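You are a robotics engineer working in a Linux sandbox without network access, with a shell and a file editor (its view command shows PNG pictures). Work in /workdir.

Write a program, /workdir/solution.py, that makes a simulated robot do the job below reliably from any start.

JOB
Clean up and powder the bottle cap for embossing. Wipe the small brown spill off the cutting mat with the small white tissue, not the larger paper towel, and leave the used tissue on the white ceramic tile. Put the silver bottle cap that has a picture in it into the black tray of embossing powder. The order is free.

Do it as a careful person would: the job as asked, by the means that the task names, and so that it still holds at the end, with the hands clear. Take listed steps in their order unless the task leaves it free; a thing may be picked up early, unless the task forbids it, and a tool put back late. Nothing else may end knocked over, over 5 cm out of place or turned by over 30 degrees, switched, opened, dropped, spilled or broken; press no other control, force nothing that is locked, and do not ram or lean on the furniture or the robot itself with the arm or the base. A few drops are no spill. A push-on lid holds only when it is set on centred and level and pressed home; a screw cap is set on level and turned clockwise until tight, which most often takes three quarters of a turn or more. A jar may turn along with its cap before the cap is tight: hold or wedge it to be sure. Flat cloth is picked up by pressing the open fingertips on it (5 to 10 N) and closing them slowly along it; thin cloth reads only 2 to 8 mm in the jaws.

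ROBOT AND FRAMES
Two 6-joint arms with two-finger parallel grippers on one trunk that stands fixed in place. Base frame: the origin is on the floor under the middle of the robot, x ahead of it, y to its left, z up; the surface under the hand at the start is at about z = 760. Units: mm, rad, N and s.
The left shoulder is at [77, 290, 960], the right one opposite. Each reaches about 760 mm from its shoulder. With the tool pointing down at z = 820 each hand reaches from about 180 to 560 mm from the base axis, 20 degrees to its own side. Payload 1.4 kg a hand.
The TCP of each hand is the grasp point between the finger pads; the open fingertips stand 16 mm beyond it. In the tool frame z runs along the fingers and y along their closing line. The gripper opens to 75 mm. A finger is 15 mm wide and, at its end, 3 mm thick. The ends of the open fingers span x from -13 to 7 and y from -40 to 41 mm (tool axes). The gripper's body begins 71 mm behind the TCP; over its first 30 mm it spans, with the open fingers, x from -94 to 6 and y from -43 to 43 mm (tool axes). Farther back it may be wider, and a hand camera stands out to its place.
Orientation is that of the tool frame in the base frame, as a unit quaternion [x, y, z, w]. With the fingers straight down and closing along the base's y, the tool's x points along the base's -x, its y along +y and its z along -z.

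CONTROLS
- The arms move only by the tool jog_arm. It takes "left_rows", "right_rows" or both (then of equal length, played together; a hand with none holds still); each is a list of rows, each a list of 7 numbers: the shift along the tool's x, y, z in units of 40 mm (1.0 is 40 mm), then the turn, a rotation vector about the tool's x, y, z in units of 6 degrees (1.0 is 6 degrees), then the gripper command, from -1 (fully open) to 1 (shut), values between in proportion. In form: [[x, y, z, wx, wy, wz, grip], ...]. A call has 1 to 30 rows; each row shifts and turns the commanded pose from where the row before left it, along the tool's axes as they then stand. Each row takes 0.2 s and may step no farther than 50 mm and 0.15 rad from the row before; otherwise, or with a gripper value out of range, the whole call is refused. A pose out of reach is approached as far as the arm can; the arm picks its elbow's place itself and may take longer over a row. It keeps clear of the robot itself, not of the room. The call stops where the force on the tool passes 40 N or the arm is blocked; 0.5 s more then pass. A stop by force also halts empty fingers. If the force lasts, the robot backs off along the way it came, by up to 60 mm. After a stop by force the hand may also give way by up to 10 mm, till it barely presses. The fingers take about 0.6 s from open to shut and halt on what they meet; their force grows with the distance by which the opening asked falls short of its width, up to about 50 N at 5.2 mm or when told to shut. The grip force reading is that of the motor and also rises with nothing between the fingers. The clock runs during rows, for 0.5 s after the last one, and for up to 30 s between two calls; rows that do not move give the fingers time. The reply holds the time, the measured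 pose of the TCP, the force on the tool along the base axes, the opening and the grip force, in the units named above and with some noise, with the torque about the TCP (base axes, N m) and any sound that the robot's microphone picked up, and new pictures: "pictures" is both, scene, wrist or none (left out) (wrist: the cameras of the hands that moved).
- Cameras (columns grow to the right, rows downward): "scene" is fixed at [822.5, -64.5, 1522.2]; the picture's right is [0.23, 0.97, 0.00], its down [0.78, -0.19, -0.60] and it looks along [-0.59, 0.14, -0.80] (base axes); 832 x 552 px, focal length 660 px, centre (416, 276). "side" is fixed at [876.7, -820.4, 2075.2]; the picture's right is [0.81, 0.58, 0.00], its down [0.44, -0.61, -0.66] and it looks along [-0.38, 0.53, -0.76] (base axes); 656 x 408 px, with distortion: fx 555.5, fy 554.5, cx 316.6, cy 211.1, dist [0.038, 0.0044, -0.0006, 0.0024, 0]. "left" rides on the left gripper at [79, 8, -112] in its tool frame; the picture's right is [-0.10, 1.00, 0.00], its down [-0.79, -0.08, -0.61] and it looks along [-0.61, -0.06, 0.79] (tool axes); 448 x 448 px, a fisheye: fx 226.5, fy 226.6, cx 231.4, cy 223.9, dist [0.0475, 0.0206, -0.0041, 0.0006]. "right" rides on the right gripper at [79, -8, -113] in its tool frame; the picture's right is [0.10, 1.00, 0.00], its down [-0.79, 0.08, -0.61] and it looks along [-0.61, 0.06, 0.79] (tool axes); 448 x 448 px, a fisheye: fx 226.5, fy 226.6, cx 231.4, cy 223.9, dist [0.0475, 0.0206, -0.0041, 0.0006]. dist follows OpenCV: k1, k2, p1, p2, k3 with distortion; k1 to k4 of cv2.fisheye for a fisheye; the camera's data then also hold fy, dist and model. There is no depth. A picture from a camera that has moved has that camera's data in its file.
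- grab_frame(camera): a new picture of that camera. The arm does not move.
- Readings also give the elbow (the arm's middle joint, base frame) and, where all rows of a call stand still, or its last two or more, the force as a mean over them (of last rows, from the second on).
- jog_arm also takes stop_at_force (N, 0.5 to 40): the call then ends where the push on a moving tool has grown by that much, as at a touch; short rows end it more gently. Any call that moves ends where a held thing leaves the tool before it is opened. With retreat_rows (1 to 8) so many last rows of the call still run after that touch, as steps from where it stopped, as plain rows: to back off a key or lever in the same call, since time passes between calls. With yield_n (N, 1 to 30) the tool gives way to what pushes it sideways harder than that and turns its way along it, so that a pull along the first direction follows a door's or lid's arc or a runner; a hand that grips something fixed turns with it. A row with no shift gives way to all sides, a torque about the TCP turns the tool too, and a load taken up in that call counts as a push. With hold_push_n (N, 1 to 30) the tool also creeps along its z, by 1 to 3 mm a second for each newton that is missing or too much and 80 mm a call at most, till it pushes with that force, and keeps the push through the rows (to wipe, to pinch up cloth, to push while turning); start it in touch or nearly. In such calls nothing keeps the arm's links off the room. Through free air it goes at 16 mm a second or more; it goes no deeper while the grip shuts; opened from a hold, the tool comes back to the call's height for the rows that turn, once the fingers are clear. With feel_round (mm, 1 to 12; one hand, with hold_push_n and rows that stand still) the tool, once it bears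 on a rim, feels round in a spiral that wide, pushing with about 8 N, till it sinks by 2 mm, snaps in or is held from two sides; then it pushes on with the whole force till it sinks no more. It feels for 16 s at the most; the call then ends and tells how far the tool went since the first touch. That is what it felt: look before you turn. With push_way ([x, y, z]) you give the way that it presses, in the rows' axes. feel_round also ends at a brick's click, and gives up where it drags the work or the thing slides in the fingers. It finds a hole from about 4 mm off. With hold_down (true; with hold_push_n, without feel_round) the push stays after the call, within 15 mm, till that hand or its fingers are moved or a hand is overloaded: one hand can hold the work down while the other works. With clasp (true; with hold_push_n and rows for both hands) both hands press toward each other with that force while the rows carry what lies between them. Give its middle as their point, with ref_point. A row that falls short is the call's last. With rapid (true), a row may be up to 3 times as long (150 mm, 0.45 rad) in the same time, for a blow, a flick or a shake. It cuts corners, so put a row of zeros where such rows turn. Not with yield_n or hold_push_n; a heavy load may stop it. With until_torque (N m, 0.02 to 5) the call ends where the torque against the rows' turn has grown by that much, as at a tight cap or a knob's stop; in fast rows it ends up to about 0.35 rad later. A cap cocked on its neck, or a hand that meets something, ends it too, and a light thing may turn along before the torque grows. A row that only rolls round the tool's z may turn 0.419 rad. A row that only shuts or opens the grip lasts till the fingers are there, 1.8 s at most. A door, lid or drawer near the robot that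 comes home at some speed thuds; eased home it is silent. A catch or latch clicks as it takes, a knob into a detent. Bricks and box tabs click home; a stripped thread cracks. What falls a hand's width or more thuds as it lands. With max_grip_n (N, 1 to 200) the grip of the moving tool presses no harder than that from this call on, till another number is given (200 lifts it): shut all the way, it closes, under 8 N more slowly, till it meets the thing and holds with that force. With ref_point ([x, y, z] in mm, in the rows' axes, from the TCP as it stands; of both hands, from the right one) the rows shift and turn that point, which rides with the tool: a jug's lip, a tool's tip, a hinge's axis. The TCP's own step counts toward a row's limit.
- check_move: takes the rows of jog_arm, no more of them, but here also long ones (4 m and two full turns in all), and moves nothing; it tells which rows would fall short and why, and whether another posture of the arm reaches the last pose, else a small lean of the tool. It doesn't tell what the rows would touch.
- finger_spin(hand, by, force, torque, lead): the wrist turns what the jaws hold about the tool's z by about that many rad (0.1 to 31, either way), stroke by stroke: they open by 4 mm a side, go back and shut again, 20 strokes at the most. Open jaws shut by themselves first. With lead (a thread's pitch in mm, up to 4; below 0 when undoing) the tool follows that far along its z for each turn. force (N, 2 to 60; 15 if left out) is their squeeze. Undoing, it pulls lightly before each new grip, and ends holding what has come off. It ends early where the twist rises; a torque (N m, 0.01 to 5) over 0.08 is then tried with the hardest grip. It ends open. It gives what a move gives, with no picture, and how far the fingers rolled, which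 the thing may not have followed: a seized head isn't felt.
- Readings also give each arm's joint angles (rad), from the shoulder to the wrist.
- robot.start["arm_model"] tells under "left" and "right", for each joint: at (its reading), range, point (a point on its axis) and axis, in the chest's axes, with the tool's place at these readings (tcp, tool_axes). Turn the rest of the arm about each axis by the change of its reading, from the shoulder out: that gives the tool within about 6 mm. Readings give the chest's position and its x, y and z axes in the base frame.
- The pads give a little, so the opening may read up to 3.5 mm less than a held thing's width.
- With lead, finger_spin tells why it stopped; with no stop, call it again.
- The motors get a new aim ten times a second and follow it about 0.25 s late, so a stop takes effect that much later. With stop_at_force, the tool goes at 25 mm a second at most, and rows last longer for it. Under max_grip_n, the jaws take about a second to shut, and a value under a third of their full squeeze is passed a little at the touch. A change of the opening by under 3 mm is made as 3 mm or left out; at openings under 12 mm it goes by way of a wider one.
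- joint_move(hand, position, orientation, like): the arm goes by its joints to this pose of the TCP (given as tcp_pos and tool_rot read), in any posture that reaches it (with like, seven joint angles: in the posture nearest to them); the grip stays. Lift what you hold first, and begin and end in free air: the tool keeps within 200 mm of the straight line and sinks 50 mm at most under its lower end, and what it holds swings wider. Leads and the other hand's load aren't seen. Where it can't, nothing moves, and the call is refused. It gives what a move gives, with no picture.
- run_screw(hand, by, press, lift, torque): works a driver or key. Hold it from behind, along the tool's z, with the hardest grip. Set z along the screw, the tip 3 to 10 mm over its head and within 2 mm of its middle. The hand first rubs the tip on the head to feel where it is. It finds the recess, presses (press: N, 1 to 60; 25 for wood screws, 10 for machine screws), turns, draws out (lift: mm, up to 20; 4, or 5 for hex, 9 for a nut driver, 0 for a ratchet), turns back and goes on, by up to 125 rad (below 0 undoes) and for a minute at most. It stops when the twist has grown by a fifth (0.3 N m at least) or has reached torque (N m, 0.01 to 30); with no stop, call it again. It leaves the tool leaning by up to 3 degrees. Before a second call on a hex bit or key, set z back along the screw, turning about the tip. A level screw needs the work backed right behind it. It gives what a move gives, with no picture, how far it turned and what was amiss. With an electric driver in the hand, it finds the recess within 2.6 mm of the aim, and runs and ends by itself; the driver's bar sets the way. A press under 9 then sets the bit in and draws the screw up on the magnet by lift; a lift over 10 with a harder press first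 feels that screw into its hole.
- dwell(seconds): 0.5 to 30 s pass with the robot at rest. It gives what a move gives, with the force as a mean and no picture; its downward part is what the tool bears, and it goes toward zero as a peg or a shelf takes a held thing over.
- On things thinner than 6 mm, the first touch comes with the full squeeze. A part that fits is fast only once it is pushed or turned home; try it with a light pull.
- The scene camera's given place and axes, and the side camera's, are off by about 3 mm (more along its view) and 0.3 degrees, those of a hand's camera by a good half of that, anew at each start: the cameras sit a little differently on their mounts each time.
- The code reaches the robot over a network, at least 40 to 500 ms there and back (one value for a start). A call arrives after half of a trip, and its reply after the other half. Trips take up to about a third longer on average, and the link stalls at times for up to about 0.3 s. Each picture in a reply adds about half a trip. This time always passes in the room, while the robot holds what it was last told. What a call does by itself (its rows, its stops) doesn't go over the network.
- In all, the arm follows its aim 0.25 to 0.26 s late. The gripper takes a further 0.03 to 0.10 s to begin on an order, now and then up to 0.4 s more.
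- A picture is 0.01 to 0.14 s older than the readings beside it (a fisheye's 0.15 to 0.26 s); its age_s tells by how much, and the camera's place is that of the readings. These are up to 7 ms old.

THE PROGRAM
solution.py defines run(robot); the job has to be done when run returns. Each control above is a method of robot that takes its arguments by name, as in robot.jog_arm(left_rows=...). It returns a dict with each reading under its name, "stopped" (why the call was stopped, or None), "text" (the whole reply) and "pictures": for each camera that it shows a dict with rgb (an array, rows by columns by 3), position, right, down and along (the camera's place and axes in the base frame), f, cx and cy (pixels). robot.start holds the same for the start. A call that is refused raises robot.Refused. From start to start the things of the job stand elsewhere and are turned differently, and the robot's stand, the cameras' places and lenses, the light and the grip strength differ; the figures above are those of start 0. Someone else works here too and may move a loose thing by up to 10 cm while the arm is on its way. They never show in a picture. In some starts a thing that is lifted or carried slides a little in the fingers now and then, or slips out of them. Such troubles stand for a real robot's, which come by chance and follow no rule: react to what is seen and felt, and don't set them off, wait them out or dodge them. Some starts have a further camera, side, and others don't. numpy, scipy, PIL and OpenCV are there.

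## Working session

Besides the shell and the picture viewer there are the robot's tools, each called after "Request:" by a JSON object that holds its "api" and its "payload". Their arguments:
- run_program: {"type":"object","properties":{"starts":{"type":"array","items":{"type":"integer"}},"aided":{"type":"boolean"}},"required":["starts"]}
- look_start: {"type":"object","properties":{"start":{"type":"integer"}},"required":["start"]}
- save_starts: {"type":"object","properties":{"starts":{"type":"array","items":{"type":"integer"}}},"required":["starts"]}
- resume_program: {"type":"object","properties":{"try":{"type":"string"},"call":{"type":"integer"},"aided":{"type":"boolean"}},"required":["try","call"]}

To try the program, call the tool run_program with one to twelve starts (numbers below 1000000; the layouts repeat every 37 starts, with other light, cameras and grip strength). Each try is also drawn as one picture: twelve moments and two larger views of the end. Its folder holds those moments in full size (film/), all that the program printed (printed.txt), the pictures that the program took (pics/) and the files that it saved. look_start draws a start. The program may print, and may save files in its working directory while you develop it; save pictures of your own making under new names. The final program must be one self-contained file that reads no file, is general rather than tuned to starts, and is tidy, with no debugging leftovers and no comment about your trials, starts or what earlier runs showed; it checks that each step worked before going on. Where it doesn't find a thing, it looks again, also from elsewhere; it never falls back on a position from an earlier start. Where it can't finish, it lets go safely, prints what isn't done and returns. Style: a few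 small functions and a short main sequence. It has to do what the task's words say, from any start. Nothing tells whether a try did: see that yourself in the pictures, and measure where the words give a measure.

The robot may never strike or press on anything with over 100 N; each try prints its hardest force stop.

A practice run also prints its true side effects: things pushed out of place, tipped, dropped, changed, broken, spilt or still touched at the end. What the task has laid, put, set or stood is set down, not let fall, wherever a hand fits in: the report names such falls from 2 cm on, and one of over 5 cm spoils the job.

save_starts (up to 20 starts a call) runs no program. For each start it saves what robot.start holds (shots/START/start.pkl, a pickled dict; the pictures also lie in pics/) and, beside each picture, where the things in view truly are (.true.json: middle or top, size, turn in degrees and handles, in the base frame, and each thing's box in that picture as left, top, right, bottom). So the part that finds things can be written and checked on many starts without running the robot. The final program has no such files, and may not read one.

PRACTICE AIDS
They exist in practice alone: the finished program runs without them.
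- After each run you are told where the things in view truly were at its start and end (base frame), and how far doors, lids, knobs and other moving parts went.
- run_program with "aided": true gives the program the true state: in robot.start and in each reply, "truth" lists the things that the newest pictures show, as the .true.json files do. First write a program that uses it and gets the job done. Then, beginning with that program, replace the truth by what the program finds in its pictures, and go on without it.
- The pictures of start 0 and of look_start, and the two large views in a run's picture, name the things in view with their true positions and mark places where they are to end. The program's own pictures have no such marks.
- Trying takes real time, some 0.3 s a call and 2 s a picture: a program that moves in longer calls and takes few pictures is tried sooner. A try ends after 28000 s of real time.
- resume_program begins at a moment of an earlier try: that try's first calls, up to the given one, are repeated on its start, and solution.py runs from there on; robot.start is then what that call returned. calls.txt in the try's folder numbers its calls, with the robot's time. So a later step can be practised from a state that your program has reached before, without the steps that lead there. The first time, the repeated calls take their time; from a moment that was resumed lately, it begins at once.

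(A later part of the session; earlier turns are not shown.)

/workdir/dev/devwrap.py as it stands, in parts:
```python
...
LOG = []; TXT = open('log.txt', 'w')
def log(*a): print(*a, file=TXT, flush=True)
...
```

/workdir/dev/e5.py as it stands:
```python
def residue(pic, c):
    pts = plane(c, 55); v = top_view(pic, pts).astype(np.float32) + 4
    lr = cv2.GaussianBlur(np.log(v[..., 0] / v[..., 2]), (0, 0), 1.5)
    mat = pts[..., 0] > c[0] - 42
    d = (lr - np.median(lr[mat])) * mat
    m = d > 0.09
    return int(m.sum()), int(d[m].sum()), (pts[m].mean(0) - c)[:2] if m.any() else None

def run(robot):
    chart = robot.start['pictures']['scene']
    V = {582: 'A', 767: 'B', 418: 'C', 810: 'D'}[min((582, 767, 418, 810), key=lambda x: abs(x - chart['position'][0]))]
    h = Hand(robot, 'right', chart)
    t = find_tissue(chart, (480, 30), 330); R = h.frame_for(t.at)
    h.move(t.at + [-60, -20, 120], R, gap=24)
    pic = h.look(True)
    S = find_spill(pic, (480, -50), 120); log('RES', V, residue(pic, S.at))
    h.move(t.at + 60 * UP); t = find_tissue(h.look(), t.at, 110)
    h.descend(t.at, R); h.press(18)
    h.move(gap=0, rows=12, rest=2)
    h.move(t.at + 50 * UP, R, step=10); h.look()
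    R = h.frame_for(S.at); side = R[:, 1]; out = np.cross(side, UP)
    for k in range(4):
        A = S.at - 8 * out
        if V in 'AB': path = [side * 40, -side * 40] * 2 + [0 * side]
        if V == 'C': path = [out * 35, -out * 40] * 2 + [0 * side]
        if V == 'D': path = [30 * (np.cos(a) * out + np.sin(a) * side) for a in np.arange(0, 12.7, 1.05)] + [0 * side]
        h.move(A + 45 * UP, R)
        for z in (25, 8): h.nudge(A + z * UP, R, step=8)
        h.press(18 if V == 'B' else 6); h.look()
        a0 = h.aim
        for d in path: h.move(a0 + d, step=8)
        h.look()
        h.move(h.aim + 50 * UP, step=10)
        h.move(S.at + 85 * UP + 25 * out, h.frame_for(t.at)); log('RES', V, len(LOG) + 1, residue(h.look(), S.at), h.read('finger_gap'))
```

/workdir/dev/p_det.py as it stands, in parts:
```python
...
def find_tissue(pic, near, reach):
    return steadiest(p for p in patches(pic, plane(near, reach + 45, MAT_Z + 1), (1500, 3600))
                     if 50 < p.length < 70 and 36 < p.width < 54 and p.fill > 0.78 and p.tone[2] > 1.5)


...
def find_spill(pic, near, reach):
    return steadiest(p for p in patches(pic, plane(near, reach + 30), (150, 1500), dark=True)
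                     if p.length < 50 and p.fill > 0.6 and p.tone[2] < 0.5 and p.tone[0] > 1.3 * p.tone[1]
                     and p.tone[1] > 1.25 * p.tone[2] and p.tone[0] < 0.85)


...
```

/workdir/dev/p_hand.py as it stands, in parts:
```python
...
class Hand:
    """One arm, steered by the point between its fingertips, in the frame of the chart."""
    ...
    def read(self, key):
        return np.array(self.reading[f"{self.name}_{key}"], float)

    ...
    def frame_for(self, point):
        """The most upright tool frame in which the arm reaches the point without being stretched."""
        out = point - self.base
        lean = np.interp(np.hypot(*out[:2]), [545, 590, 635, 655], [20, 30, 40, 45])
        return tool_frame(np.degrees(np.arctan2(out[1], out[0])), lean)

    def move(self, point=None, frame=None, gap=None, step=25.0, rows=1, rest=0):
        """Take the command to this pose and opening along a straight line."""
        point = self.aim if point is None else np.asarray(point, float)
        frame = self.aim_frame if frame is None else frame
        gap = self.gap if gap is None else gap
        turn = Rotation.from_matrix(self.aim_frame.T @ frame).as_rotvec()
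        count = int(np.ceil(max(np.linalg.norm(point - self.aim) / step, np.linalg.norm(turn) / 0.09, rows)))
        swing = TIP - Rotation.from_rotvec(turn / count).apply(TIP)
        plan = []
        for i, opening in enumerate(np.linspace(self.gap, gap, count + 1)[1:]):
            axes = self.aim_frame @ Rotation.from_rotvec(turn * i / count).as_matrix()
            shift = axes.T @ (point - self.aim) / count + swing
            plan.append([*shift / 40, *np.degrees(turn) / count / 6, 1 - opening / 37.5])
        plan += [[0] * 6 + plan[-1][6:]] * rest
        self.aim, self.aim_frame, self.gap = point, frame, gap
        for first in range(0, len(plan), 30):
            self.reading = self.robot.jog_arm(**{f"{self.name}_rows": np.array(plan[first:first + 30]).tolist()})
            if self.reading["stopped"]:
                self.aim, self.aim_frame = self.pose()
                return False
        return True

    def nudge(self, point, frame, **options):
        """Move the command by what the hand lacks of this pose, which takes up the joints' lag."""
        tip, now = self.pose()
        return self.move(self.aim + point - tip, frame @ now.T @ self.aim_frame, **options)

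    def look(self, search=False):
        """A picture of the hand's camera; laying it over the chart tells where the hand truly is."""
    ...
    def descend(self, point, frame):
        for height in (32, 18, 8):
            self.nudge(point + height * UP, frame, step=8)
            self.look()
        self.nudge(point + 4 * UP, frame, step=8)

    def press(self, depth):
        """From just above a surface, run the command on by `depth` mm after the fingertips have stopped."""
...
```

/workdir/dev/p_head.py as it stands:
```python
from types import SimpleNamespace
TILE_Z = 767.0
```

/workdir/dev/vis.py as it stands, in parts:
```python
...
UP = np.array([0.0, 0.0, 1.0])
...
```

View /workdir/dev/h.png

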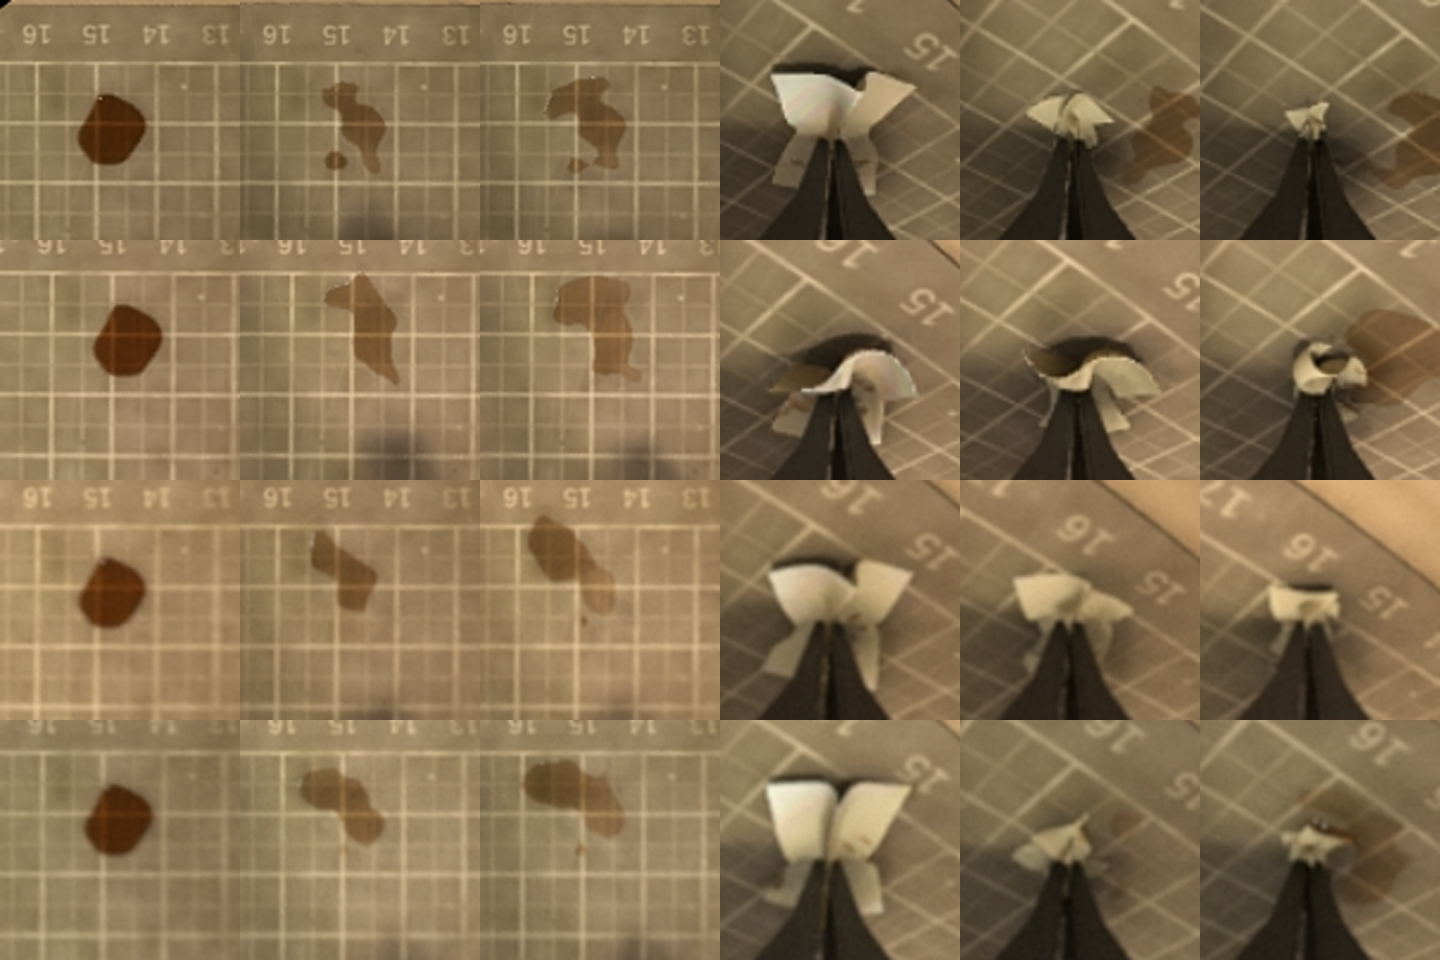

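```bash
cd /workdir/dev; python3 - <<'E'
s=open('p_hand.py').read()
s=s.replace("rows=1, rest=0):","rows=1, rest=0, **options):").replace('.tolist()})','.tolist()}, **options)')
open('p_hand.py','w').write(s)
s=open('e5.py').read()
s=s[:s.index('def run')]+'''
def run(robot):
    chart = robot.start['pictures']['scene']
    V = {582: 'E', 767: 'F', 418: 'G', 810: 'H'}[min((582, 767, 418, 810), key=lambda x: abs(x - chart['position'][0]))]
    h = Hand(robot, 'right', chart)
    t = find_tissue(chart, (480, 30), 330); R0 = R = h.frame_for(t.at)
    h.move(t.at + [-60, -20, 120], R, gap=24)
    pic = h.look(True)
    S = find_spill(pic, (480, -50), 120); log('RES', V, residue(pic, S.at))
    h.move(t.at + 60 * UP); t = find_tissue(h.look(), t.at, 110)
    h.descend(t.at, R); h.press(18 if V != 'F' else 12)
    R = h.frame_for(S.at); side = R[:, 1]; out = np.cross(side, UP)
    def check(tag):
        h.move(h.aim + 50 * UP, step=10)
        h.move(S.at + 85 * UP + 25 * out, R0); log('RES', V, tag, len(LOG) + 1, residue(h.look(), S.at), h.read('finger_gap'))
    def down(A, z):
        h.move(A + 45 * UP, R)
        for z in (25, max(z, 8), z): h.nudge(A + z * UP, R, step=8)
    if V == 'F':
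        h.move(h.aim + [0, 0, -8] + (S.at - t.at) * [1.05, 1.05, 0], step=8); h.look()
        for d in (30, -60, 60, -30): h.move(h.aim + d * side, step=8)
        h.look(); h.move(h.aim + 70 * np.array([1, -.3, 0]), step=8); h.look()
        h.move(h.aim + 50 * UP, step=10); h.move(S.at + 85 * UP + 25 * out, R0); log('RES', V, len(LOG) + 1, residue(h.look(), S.at))
        return
    h.move(gap=0, rows=12, rest=2, **({'max_grip_n': 4} if V == 'E' else {}))
    h.move(t.at + 50 * UP, R0, step=10); h.look()
    if V in 'EG':
        down(S.at, 5); h.look(); robot.dwell(seconds=8); h.look(); check('dab')
        down(S.at, 4); a0 = h.aim
        for d in (20, -20, 20, -20, 0): h.move(a0 + d * side, step=4)
        h.look(); check('brush')
        if V == 'E':
            down(S.at, 8); h.press(5); a0 = h.aim
            for d in (35, -35, 0): h.move(a0 + d * side, step=8)
            h.look(); check('rub')
        else:
            robot.dwell(seconds=30); log('RES', V, 'wait', len(LOG) + 1, residue(h.look(), S.at))
    if V == 'H':
        down(S.at - 50 * out, 8); h.press(8); h.move(h.aim + 110 * out, step=10); h.look(); check('sweep')
        down(S.at + 40 * out, 8); h.press(8); h.move(h.aim - 90 * out, step=2); h.look(); check('slow')
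'''
open('e6.py','w').write(s)
E
cat vis.py p_head.py p_det.py p_hand.py e6.py devwrap.py > ../solution.py
```

```text
(no output)
```

Request:
{"api": "run_program", "payload": {"starts": [3,2,18,35]}}

```text
start 3: the program ran to its end; ended at 86 s after 52 calls; force stops 0; side effects: wipe is still touched; picture: runs/008_start3/film.png
truly, at the start (base frame, mm): small tissue middle [565.0, -39.0, 763.0], its own corners [[529.0, -29.0, 762.0], [546.0, -71.0, 762.0], [601.0, -49.0, 762.0], [585.0, -7.0, 762.0]], 100% lying open; ceramic tile top [300.0, -100.0, 767.0], turned -93.0 degrees; picture bottle cap middle [569.0, 52.0, 764.0], turned 103.0 degrees; powder tray middle [494.0, 290.0, 783.0], turned 6.0 degrees; ceramic tile middle [300.0, -100.0, 763.0], turned -90.0 degrees; circle punch middle [583.0, -193.0, 787.0], turned 78.0 degrees; punch lever middle [588.0, -222.0, 797.0], turned to -0.0 degrees (shut 0.0, open 14.0); teaspoon middle [502.0, 470.0, 768.0], turned 0.0 degrees
truly, at the end (base frame, mm): small tissue middle [464.0, -11.0, 830.0], its own corners [[456.0, -9.0, 825.0], [455.0, -19.0, 824.0], [479.0, -8.0, 829.0], [477.0, 2.0, 828.0]], 20% lying open; ceramic tile top [300.0, -100.0, 767.0], turned -93.0 degrees; picture bottle cap middle [569.0, 52.0, 764.0], turned 103.0 degrees; powder tray middle [494.0, 290.0, 783.0], turned 6.0 degrees; ceramic tile middle [300.0, -100.0, 763.0], turned -90.0 degrees; ink pad lid middle [662.0, 2.0, 775.0], turned 59.0 degrees; embossing ink pad middle [662.0, 2.0, 768.0], turned 59.0 degrees; circle punch middle [583.0, -193.0, 787.0], turned 78.0 degrees; punch lever middle [588.0, -222.0, 797.0], turned to -0.0 degrees (shut 0.0, open 14.0); cutting mat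 middle [701.0, 0.0, 761.0], turned -90.0 degrees; lighter safety switch middle [728.0, -73.0, 772.0], slid to 0.0 (shut 0.0, open 5.0); blank bottle cap middle [637.0, -222.0, 776.0], turned -90.0 degrees; wooden block middle [670.0, -236.0, 768.0], turned -12.0 degrees; utility lighter middle [802.0, -78.0, 772.0], turned -90.0 degrees; lighter trigger middle [773.0, -84.0, 773.0], slid to -0.0 (shut 0.0, open 8.0); paper towel middle [779.0, -30.0, 762.0], its own corners [[796.0, 50.0, 762.0], [704.0, -64.0, 762.0], [762.0, -110.0, 762.0], [853.0, 4.0, 762.0]], 100% lying open
truly, parts that move: punch lever turns from 0 (shut) to 14 (open) degrees: -0 at the start, -0 to -0 on the way, -0 at the end; lighter safety switch slides from 0 (shut) to 5 (open) mm: 0 at the start, 0 to 0 on the way, 0 at the end; lighter trigger slides from 0 (shut) to 8 (open) mm: -0 at the start, -0 to -0 on the way, -0 at the end

start 2: the program ran to its end; ended at 43 s after 24 calls; force stops 0; side effects: none; picture: runs/008_start2/film.png
truly, at the start (base frame, mm): small tissue middle [565.0, -39.0, 763.0], its own corners [[529.0, -29.0, 762.0], [546.0, -71.0, 762.0], [601.0, -49.0, 762.0], [585.0, -7.0, 762.0]], 100% lying open; ceramic tile top [300.0, -100.0, 767.0], turned -93.0 degrees; picture bottle cap middle [526.0, 105.0, 764.0], turned -98.0 degrees; powder tray middle [482.0, 269.0, 783.0], turned -158.0 degrees; ceramic tile middle [300.0, -100.0, 763.0], turned -90.0 degrees; circle punch middle [583.0, -193.0, 787.0], turned 78.0 degrees; punch lever middle [588.0, -222.0, 797.0], turned to -0.0 degrees (shut 0.0, open 14.0); teaspoon middle [502.0, 470.0, 768.0], turned 0.0 degrees
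truly, at the end (base frame, mm): small tissue middle [507.0, -31.0, 763.0], its own corners [[483.0, -27.0, 762.0], [500.0, -64.0, 762.0], [540.0, -29.0, 763.0], [509.0, 3.0, 766.0]], 83% lying open; ceramic tile top [300.0, -100.0, 767.0], turned -93.0 degrees; picture bottle cap middle [526.0, 105.0, 764.0], turned -98.0 degrees; powder tray middle [482.0, 269.0, 783.0], turned -158.0 degrees; ink pad lid middle [662.0, 2.0, 775.0], turned 59.0 degrees; ceramic tile middle [300.0, -100.0, 763.0], turned -90.0 degrees; embossing ink pad middle [662.0, 2.0, 768.0], turned 59.0 degrees; circle punch middle [583.0, -193.0, 787.0], turned 78.0 degrees; punch lever middle [588.0, -222.0, 797.0], turned to -0.0 degrees (shut 0.0, open 14.0); cutting mat middle [701.0, 0.0, 761.0], turned -90.0 degrees; lighter safety switch middle [728.0, -73.0, 772.0], slid to 0.0 (shut 0.0, open 5.0); blank bottle cap middle [637.0, -222.0, 776.0], turned -90.0 degrees; utility lighter middle [802.0, -78.0, 772.0], turned -90.0 degrees; wooden block middle [670.0, -236.0, 768.0], turned -12.0 degrees; lighter trigger middle [773.0, -84.0, 773.0], slid to -0.0 (shut 0.0, open 8.0); paper towel middle [779.0, -30.0, 762.0], its own corners [[796.0, 50.0, 762.0], [704.0, -64.0, 762.0], [762.0, -110.0, 762.0], [853.0, 4.0, 762.0]], 100% lying open
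truly, parts that move: punch lever turns from 0 (shut) to 14 (open) degrees: -0 at the start, -0 to -0 on the way, -0 at the end; lighter safety switch slides from 0 (shut) to 5 (open) mm: 0 at the start, 0 to 0 on the way, 0 at the end; lighter trigger slides from 0 (shut) to 8 (open) mm: -0 at the start, -0 to -0 on the way, -0 at the end

start 18: the program ran to its end; ended at 100 s after 41 calls; force stops 0; side effects: wipe is still touched; picture: runs/008_start18/film.png
truly, at the start (base frame, mm): small tissue middle [565.0, -39.0, 763.0], its own corners [[529.0, -29.0, 762.0], [546.0, -71.0, 762.0], [601.0, -49.0, 762.0], [585.0, -7.0, 762.0]], 100% lying open; ceramic tile top [300.0, -100.0, 767.0], turned -93.0 degrees; picture bottle cap middle [570.0, 95.0, 764.0], turned -66.0 degrees; powder tray middle [515.0, 244.0, 783.0], turned -99.0 degrees; ceramic tile middle [300.0, -100.0, 763.0], turned -90.0 degrees; punch lever middle [588.0, -222.0, 797.0], turned to -0.0 degrees (shut 0.0, open 14.0); circle punch middle [583.0, -193.0, 787.0], turned 78.0 degrees; tweezers middle [478.0, -408.0, 764.0], turned 0.0 degrees; tweezers leaf middle [480.0, -414.0, 764.0], turned to -0.0 degrees (shut 0.0, open 5.0); blank bottle cap middle [637.0, -222.0, 776.0], turned -90.0 degrees; ink pad lid middle [662.0, 2.0, 775.0], turned 59.0 degrees; wooden block middle [670.0, -236.0, 768.0], turned -12.0 degrees; embossing ink pad middle [662.0, 2.0, 768.0], turned 59.0 degrees
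truly, at the end (base frame, mm): small tissue middle [470.0, -7.0, 843.0], its own corners [[456.0, -5.0, 834.0], [460.0, -19.0, 834.0], [492.0, -3.0, 839.0], [491.0, 3.0, 841.0]], 24% lying open; ceramic tile top [300.0, -100.0, 767.0], turned -93.0 degrees; picture bottle cap middle [570.0, 95.0, 764.0], turned -66.0 degrees; powder tray middle [515.0, 244.0, 783.0], turned -99.0 degrees; ink pad lid middle [662.0, 2.0, 775.0], turned 59.0 degrees; embossing ink pad middle [662.0, 2.0, 768.0], turned 59.0 degrees; ceramic tile middle [300.0, -100.0, 763.0], turned -90.0 degrees; circle punch middle [583.0, -193.0, 787.0], turned 78.0 degrees; cutting mat middle [701.0, 0.0, 761.0], turned -90.0 degrees; punch lever middle [588.0, -222.0, 797.0], turned to -0.0 degrees (shut 0.0, open 14.0); lighter safety switch middle [728.0, -73.0, 772.0], slid to 0.0 (shut 0.0, open 5.0); blank bottle cap middle [637.0, -222.0, 776.0], turned -90.0 degrees; utility lighter middle [802.0, -78.0, 772.0], turned -90.0 degrees; wooden block middle [670.0, -236.0, 768.0], turned -12.0 degrees; paper towel middle [779.0, -30.0, 762.0], its own corners [[796.0, 50.0, 762.0], [704.0, -64.0, 762.0], [762.0, -110.0, 762.0], [853.0, 4.0, 762.0]], 100% lying open; lighter trigger middle [773.0, -84.0, 773.0], slid to -0.0 (shut 0.0, open 8.0)
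truly, parts that move: punch lever turns from 0 (shut) to 14 (open) degrees: -0 at the start, -0 to -0 on the way, -0 at the end; tweezers leaf turns from 0 (shut) to 5 (open) degrees: -0 at the start, -0 to -0 on the way, -0 at the end; lighter safety switch slides from 0 (shut) to 5 (open) mm: 0 at the start, 0 to 0 on the way, 0 at the end; lighter trigger slides from 0 (shut) to 8 (open) mm: -0 at the start, -0 to -0 on the way, -0 at the end

start 35: the program ran to its end; ended at 70 s after 39 calls; force stops 0; side effects: wipe is still touched; picture: runs/008_start35/film.png
truly, at the start (base frame, mm): small tissue middle [565.0, -39.0, 763.0], its own corners [[529.0, -29.0, 762.0], [546.0, -71.0, 762.0], [601.0, -49.0, 762.0], [585.0, -7.0, 762.0]], 100% lying open; ceramic tile top [300.0, -100.0, 767.0], turned -93.0 degrees; picture bottle cap middle [537.0, 7.0, 764.0], turned -5.0 degrees; powder tray middle [488.0, 189.0, 783.0], turned 77.0 degrees; ceramic tile middle [300.0, -100.0, 763.0], turned -90.0 degrees; circle punch middle [583.0, -193.0, 787.0], turned 78.0 degrees; punch lever middle [588.0, -222.0, 797.0], turned to -0.0 degrees (shut 0.0, open 14.0)
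truly, at the end (base frame, mm): small tissue middle [471.0, -2.0, 852.0], its own corners [[474.0, 11.0, 852.0], [464.0, -17.0, 851.0], [490.0, -1.0, 847.0], [477.0, 12.0, 847.0]], 31% lying open; ceramic tile top [300.0, -100.0, 767.0], turned -93.0 degrees; picture bottle cap middle [537.0, 7.0, 764.0], turned -5.0 degrees; powder tray middle [488.0, 189.0, 783.0], turned 77.0 degrees; ink pad lid middle [662.0, 2.0, 775.0], turned 59.0 degrees; embossing ink pad middle [662.0, 2.0, 768.0], turned 59.0 degrees; ceramic tile middle [300.0, -100.0, 763.0], turned -90.0 degrees; circle punch middle [583.0, -193.0, 787.0], turned 78.0 degrees; cutting mat middle [701.0, 0.0, 761.0], turned -90.0 degrees; punch lever middle [588.0, -222.0, 797.0], turned to -0.0 degrees (shut 0.0, open 14.0); lighter safety switch middle [728.0, -73.0, 772.0], slid to 0.0 (shut 0.0, open 5.0); blank bottle cap middle [637.0, -222.0, 776.0], turned -90.0 degrees; utility lighter middle [802.0, -78.0, 772.0], turned -90.0 degrees; wooden block middle [670.0, -236.0, 768.0], turned -12.0 degrees; paper towel middle [779.0, -30.0, 762.0], its own corners [[796.0, 50.0, 762.0], [704.0, -64.0, 762.0], [762.0, -110.0, 762.0], [853.0, 4.0, 762.0]], 100% lying open; picture sheet middle [755.0, 163.0, 762.0], its own corners [[678.0, 293.0, 762.0], [603.0, 158.0, 762.0], [831.0, 32.0, 762.0], [906.0, 168.0, 762.0]], 100% lying open
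truly, parts that move: punch lever turns from 0 (shut) to 14 (open) degrees: -0 at the start, -0 to -0 on the way, -0 at the end; lighter safety switch slides from 0 (shut) to 5 (open) mm: 0 at the start, 0 to 0 on the way, 0 at the end; tweezers leaf turns from 0 (shut) to 5 (open) degrees: -0 at the start, -0 to -0 on the way, -0 at the end
```

```bash
cd /workdir/dev; grep -h RES ../runs/008*/log.txt
```

```text
RES G (759, 637, array([-0.6, -0.2]))
RES G dab 9 (847, 351, array([-1.6, -1.4])) 2.0
RES G brush 11 (553, 147, array([ 1.5, -1.7])) 2.0
RES G wait 12 (467, 139, array([4.6, 1.2]))
RES F (794, 687, array([-0.6, -0.3]))
RES F 9 (790, 389, array([ 1. , -0.8]))
RES E (783, 712, array([-0.8, -0. ]))
RES E dab 9 (761, 285, array([1.5, 1.9])) 1.8
RES E brush 11 (656, 151, array([-1.2,  1.2])) 1.8
RES E rub 13 (937, 192, array([-4.9, -1.7])) 1.8
RES H (782, 658, array([-0.7, -0.1]))
RES H sweep 8 (976, 259, array([-6.3, -3.2])) 1.4
RES H slow 10 (1043, 221, array([-18.6,  -9.9])) 1.4
```

```bash
cd /workdir/dev; ls; echo ----; cat vis.py; echo ----; cat p_head.py; echo ----; cat p_det.py
```

```text
cam.py
det.py
devwrap.py
e1.py
e2.py
e3.py
e4.py
e5.py
e6.py
h.png
kin.py
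m.py
m0.png
m12.png
m16.png
m4.png
m8.png
p_det.py
p_hand.py
p_head.py
reg0.py
show.py
t1.py
t2.py
t3.py
tab.py
tdet.py
tdet0.py
top_a.png
top_b.png
tops.py
treg.py
vis.py
x2.py
xlib.py
z0.png
----
import itertools

import cv2
import numpy as np
from scipy.spatial.transform import Rotation

MAT_Z = 762.0
UP = np.array([0.0, 0.0, 1.0])


def project(pic, points):
    """Pixel coordinates of base-frame points."""
    d = np.asarray(points, float) - pic["position"]
    x, y, z = d @ pic["right"], d @ pic["down"], d @ pic["along"]
    k = pic.get("dist", np.zeros(5))
    if pic.get("model") == "fisheye":
        r = np.hypot(x, y) + 1e-9
        t = np.arctan2(r, z)
        s = t * np.polyval([*k[::-1], 1], t * t) / r
        u, v = x * s, y * s
    else:
        x, y = x / np.maximum(z, 1), y / np.maximum(z, 1)
        r2 = x * x + y * y
        s = 1 + r2 * (k[0] + r2 * (k[1] + r2 * k[4]))
        u = x * s + 2 * k[2] * x * y + k[3] * (r2 + 2 * x * x)
        v = y * s + 2 * k[3] * x * y + k[2] * (r2 + 2 * y * y)
    return np.stack([pic["cx"] + pic["f"] * u, pic["cy"] + pic.get("fy", pic["f"]) * v], -1)


def plane(centre, half, z=MAT_Z):
    """A level square of points 1 mm apart; rows run along x, columns along y."""
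    steps = np.arange(-half, half + 1)
    x, y = np.meshgrid(centre[0] + steps, centre[1] + steps, indexing="ij")
    return np.stack([x, y, np.full(x.shape, z)], -1)


def top_view(pic, points):
    """The picture resampled at these points; black where it shows nothing."""
    return cv2.remap(pic["rgb"], project(pic, points).astype(np.float32), None, cv2.INTER_CUBIC)


def displaced(pic, turn, pivot, shift):
    """The same picture with its camera turned about a pivot and shifted."""
    axes = {key: turn @ pic[key] for key in ("right", "down", "along")}
    return {**pic, **axes, "position": pivot + turn @ (pic["position"] - pivot) + shift}


def markings(view, blur):
    """The fine print and the coarse patches of a top view, free of shading; zero on dark things."""
    grey = np.log(view.astype(np.float32).mean(-1) + 8)
    fine = np.clip(grey - cv2.medianBlur((grey * 44).astype(np.uint8), 9) / np.float32(44), -0.12, 0.12)
    lit = cv2.erode((grey > np.percentile(grey, 75) - 0.8).astype(np.uint8), np.ones((11, 11)))
    return [(cv2.GaussianBlur(g, (0, 0), blur) - cv2.GaussianBlur(g, (0, 0), 6)) * lit for g in (fine, grey)]


def search_alignment(pic, chart, centre):
    """Coarse camera pose: the turn, height and shift at which the mat best fits the chart."""
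    wanted, points = markings(top_view(chart, plane(centre, 110)), 2), plane(centre, 85)
    best, best_score = pic, -np.inf
    for *angles, lift in itertools.product(*[(-6, -3, 0, 3, 6)] * 3, (-9, 0, 9)):
        guess = displaced(pic, Rotation.from_rotvec(angles, degrees=True).as_matrix(), centre, lift * UP)
        seen = markings(top_view(guess, points), 2)
        scores = sum(cv2.matchTemplate(a, b, cv2.TM_CCOEFF_NORMED) for a, b in zip(wanted, seen))
        if scores.max() > best_score:
            row, column = np.unravel_index(scores.argmax(), scores.shape)
            best, best_score = displaced(guess, np.eye(3), centre, [row - 25, column - 25, 0]), scores.max()
    return best


def refine_alignment(pic, chart, centre):
    """Fine camera pose by Gauss-Newton steps on the mat's print, and the correlation reached."""
    points = plane(centre, 90)
    for blur in (2.5, 1.2):
        wanted = markings(top_view(chart, points), blur)[0]
        for _ in range(6):
            seen = markings(top_view(pic, points), blur)[0]
            used = cv2.erode((wanted * seen != 0).astype(np.uint8), np.ones((3, 3))) > 0
            if used.mean() < 0.15:
                return pic, 0.0
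            gx, gy = (g[used] for g in np.gradient((wanted + seen) / 2))
            ray = points[used] - pic["position"]
            slope = np.stack([gx, gy, -(gx * ray[:, 0] + gy * ray[:, 1]) / ray[:, 2]], -1)
            jacobian = np.hstack([slope, np.cross(points[used] - centre, slope)])
            step = np.linalg.lstsq(jacobian, (seen - wanted)[used], rcond=None)[0]
            pic = displaced(pic, Rotation.from_rotvec(step[3:]).as_matrix(), centre, step[:3])
    return pic, np.corrcoef(wanted[used], seen[used])[0, 1]
----
from types import SimpleNamespace
TILE_Z = 767.0
----


# ---------------------------------------------------------------- finding things

def disc(radius):
    return cv2.getStructuringElement(cv2.MORPH_ELLIPSE, (2 * radius + 1, 2 * radius + 1))


def describe(outline, view, points):
    """Place, size and colour (relative to its surroundings) of one patch of a top view."""
    x, y, w, h = cv2.boundingRect(outline)
    x0, y0 = max(x - 10, 0), max(y - 10, 0)
    crop = view[y0:y + h + 10, x0:x + w + 10] + 1.0
    mask = cv2.drawContours(np.zeros(crop.shape[:2], np.uint8), [outline - [x0, y0]], 0, 1, -1)
    inner, outer = crop[mask > 0], crop[cv2.dilate(mask, disc(8)) > cv2.dilate(mask, disc(3))]
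    (column, row), sides, angle = cv2.minAreaRect(outline)
    return SimpleNamespace(
        at=points[0, 0] + [row, column, 0], length=max(sides), width=min(sides),
        yaw=90 * (sides[0] > sides[1]) - angle, fill=cv2.contourArea(outline) / np.prod(sides),
        tone=np.median(inner, 0) / np.median(outer, 0), seen=np.mean(outer.max(-1) > 1))


def patches(pic, points, areas, dark=False):
    """The bright (or dark) patches of a top view, cut out at a ladder of thresholds."""
    view = top_view(pic, points)
    blue = cv2.GaussianBlur(view[..., 2], (0, 0), 0.8)
    for level in np.geomspace(12, 245, 36):
        mask = cv2.morphologyEx(((blue > level) != dark).astype(np.uint8), cv2.MORPH_OPEN, disc(2))
        for outline in cv2.findContours(mask, cv2.RETR_LIST, cv2.CHAIN_APPROX_NONE)[0]:
            inside = 0 < outline.min() and outline.max() < len(view) - 1
            if inside and areas[0] < -cv2.contourArea(outline, oriented=True) < areas[1]:
                patch = describe(outline, view, points)
                if patch.seen > 0.97:
                    yield patch


def steadiest(found):
    """The patch that comes out at the most thresholds, or None."""
    found = list(found)
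    groups = [[p for p in found if np.linalg.norm(p.at - q.at) < 6] for q in found]
    group = max(groups, key=len, default=[])
    return group[len(group) // 2] if len(group) > 1 else None


def find_tissue(pic, near, reach):
    return steadiest(p for p in patches(pic, plane(near, reach + 45, MAT_Z + 1), (1500, 3600))
                     if 50 < p.length < 70 and 36 < p.width < 54 and p.fill > 0.78 and p.tone[2] > 1.5)


def find_tile(pic, near, reach):
    return steadiest(p for p in patches(pic, plane(near, reach + 80, TILE_Z), (7000, 13000))
                     if 88 < p.width and p.length < 115 and p.fill > 0.9 and 1.3 < p.tone[2] and p.tone[0] < 2.2)


def find_tray(pic, near, reach):
    """The pale powder inside the black walls; its middle lies at half the walls' height."""
    return steadiest(p for p in patches(pic, plane(near, reach + 100, MAT_Z + 24), (6000, 18000))
                     if 105 < p.length < 170 and 65 < p.width < 125 and p.fill > 0.82 and p.tone[0] > 2.2)


def find_spill(pic, near, reach):
    return steadiest(p for p in patches(pic, plane(near, reach + 30), (150, 1500), dark=True)
                     if p.length < 50 and p.fill > 0.6 and p.tone[2] < 0.5 and p.tone[0] > 1.3 * p.tone[1]
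                     and p.tone[1] > 1.25 * p.tone[2] and p.tone[0] < 0.85)


def ring_mean(image, inner, outer, sector=None):
    """Mean over a ring (or one eighth of it) around every pixel."""
    x, y = np.mgrid[-outer:outer + 1, -outer:outer + 1]
    kernel = (inner <= np.hypot(x, y)) & (np.hypot(x, y) <= outer)
    if sector is not None:
        kernel &= np.round(np.arctan2(y, x) * 4 / np.pi) % 8 == sector
    return cv2.filter2D(image, -1, kernel.astype(np.float32) / kernel.sum())


def find_cap(pic, near, reach):
    """A pale disc with a red picture in its middle, and darker ground all round it."""
    points = plane(near, reach + 25, MAT_Z + 2)
    red, green, blue = cv2.split(np.log(top_view(pic, points).astype(np.float32) + 8))
    picture = ring_mean(red - green, 0, 8) - ring_mean(red - green, 12, 22)
    pale = np.sort([ring_mean(blue, 8, 13, s) - ring_mean(blue, 19, 24, s) for s in range(8)], 0)[1]
    fits = (picture > 0.15) & (pale > 0.1)
    if fits.sum() < 10:
        return None
    best = points[np.unravel_index(np.where(fits, picture + pale, -1).argmax(), fits.shape)]
    rim = ring_mean(blue - green, 11, 16) - ring_mean(blue - green, 18, 22)
    rim[np.linalg.norm(points - best, axis=-1) > 7] = -1
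    return SimpleNamespace(at=points[np.unravel_index(rim.argmax(), rim.shape)], score=(picture[fits].max(), pale[fits].max(), fits.sum()))
```

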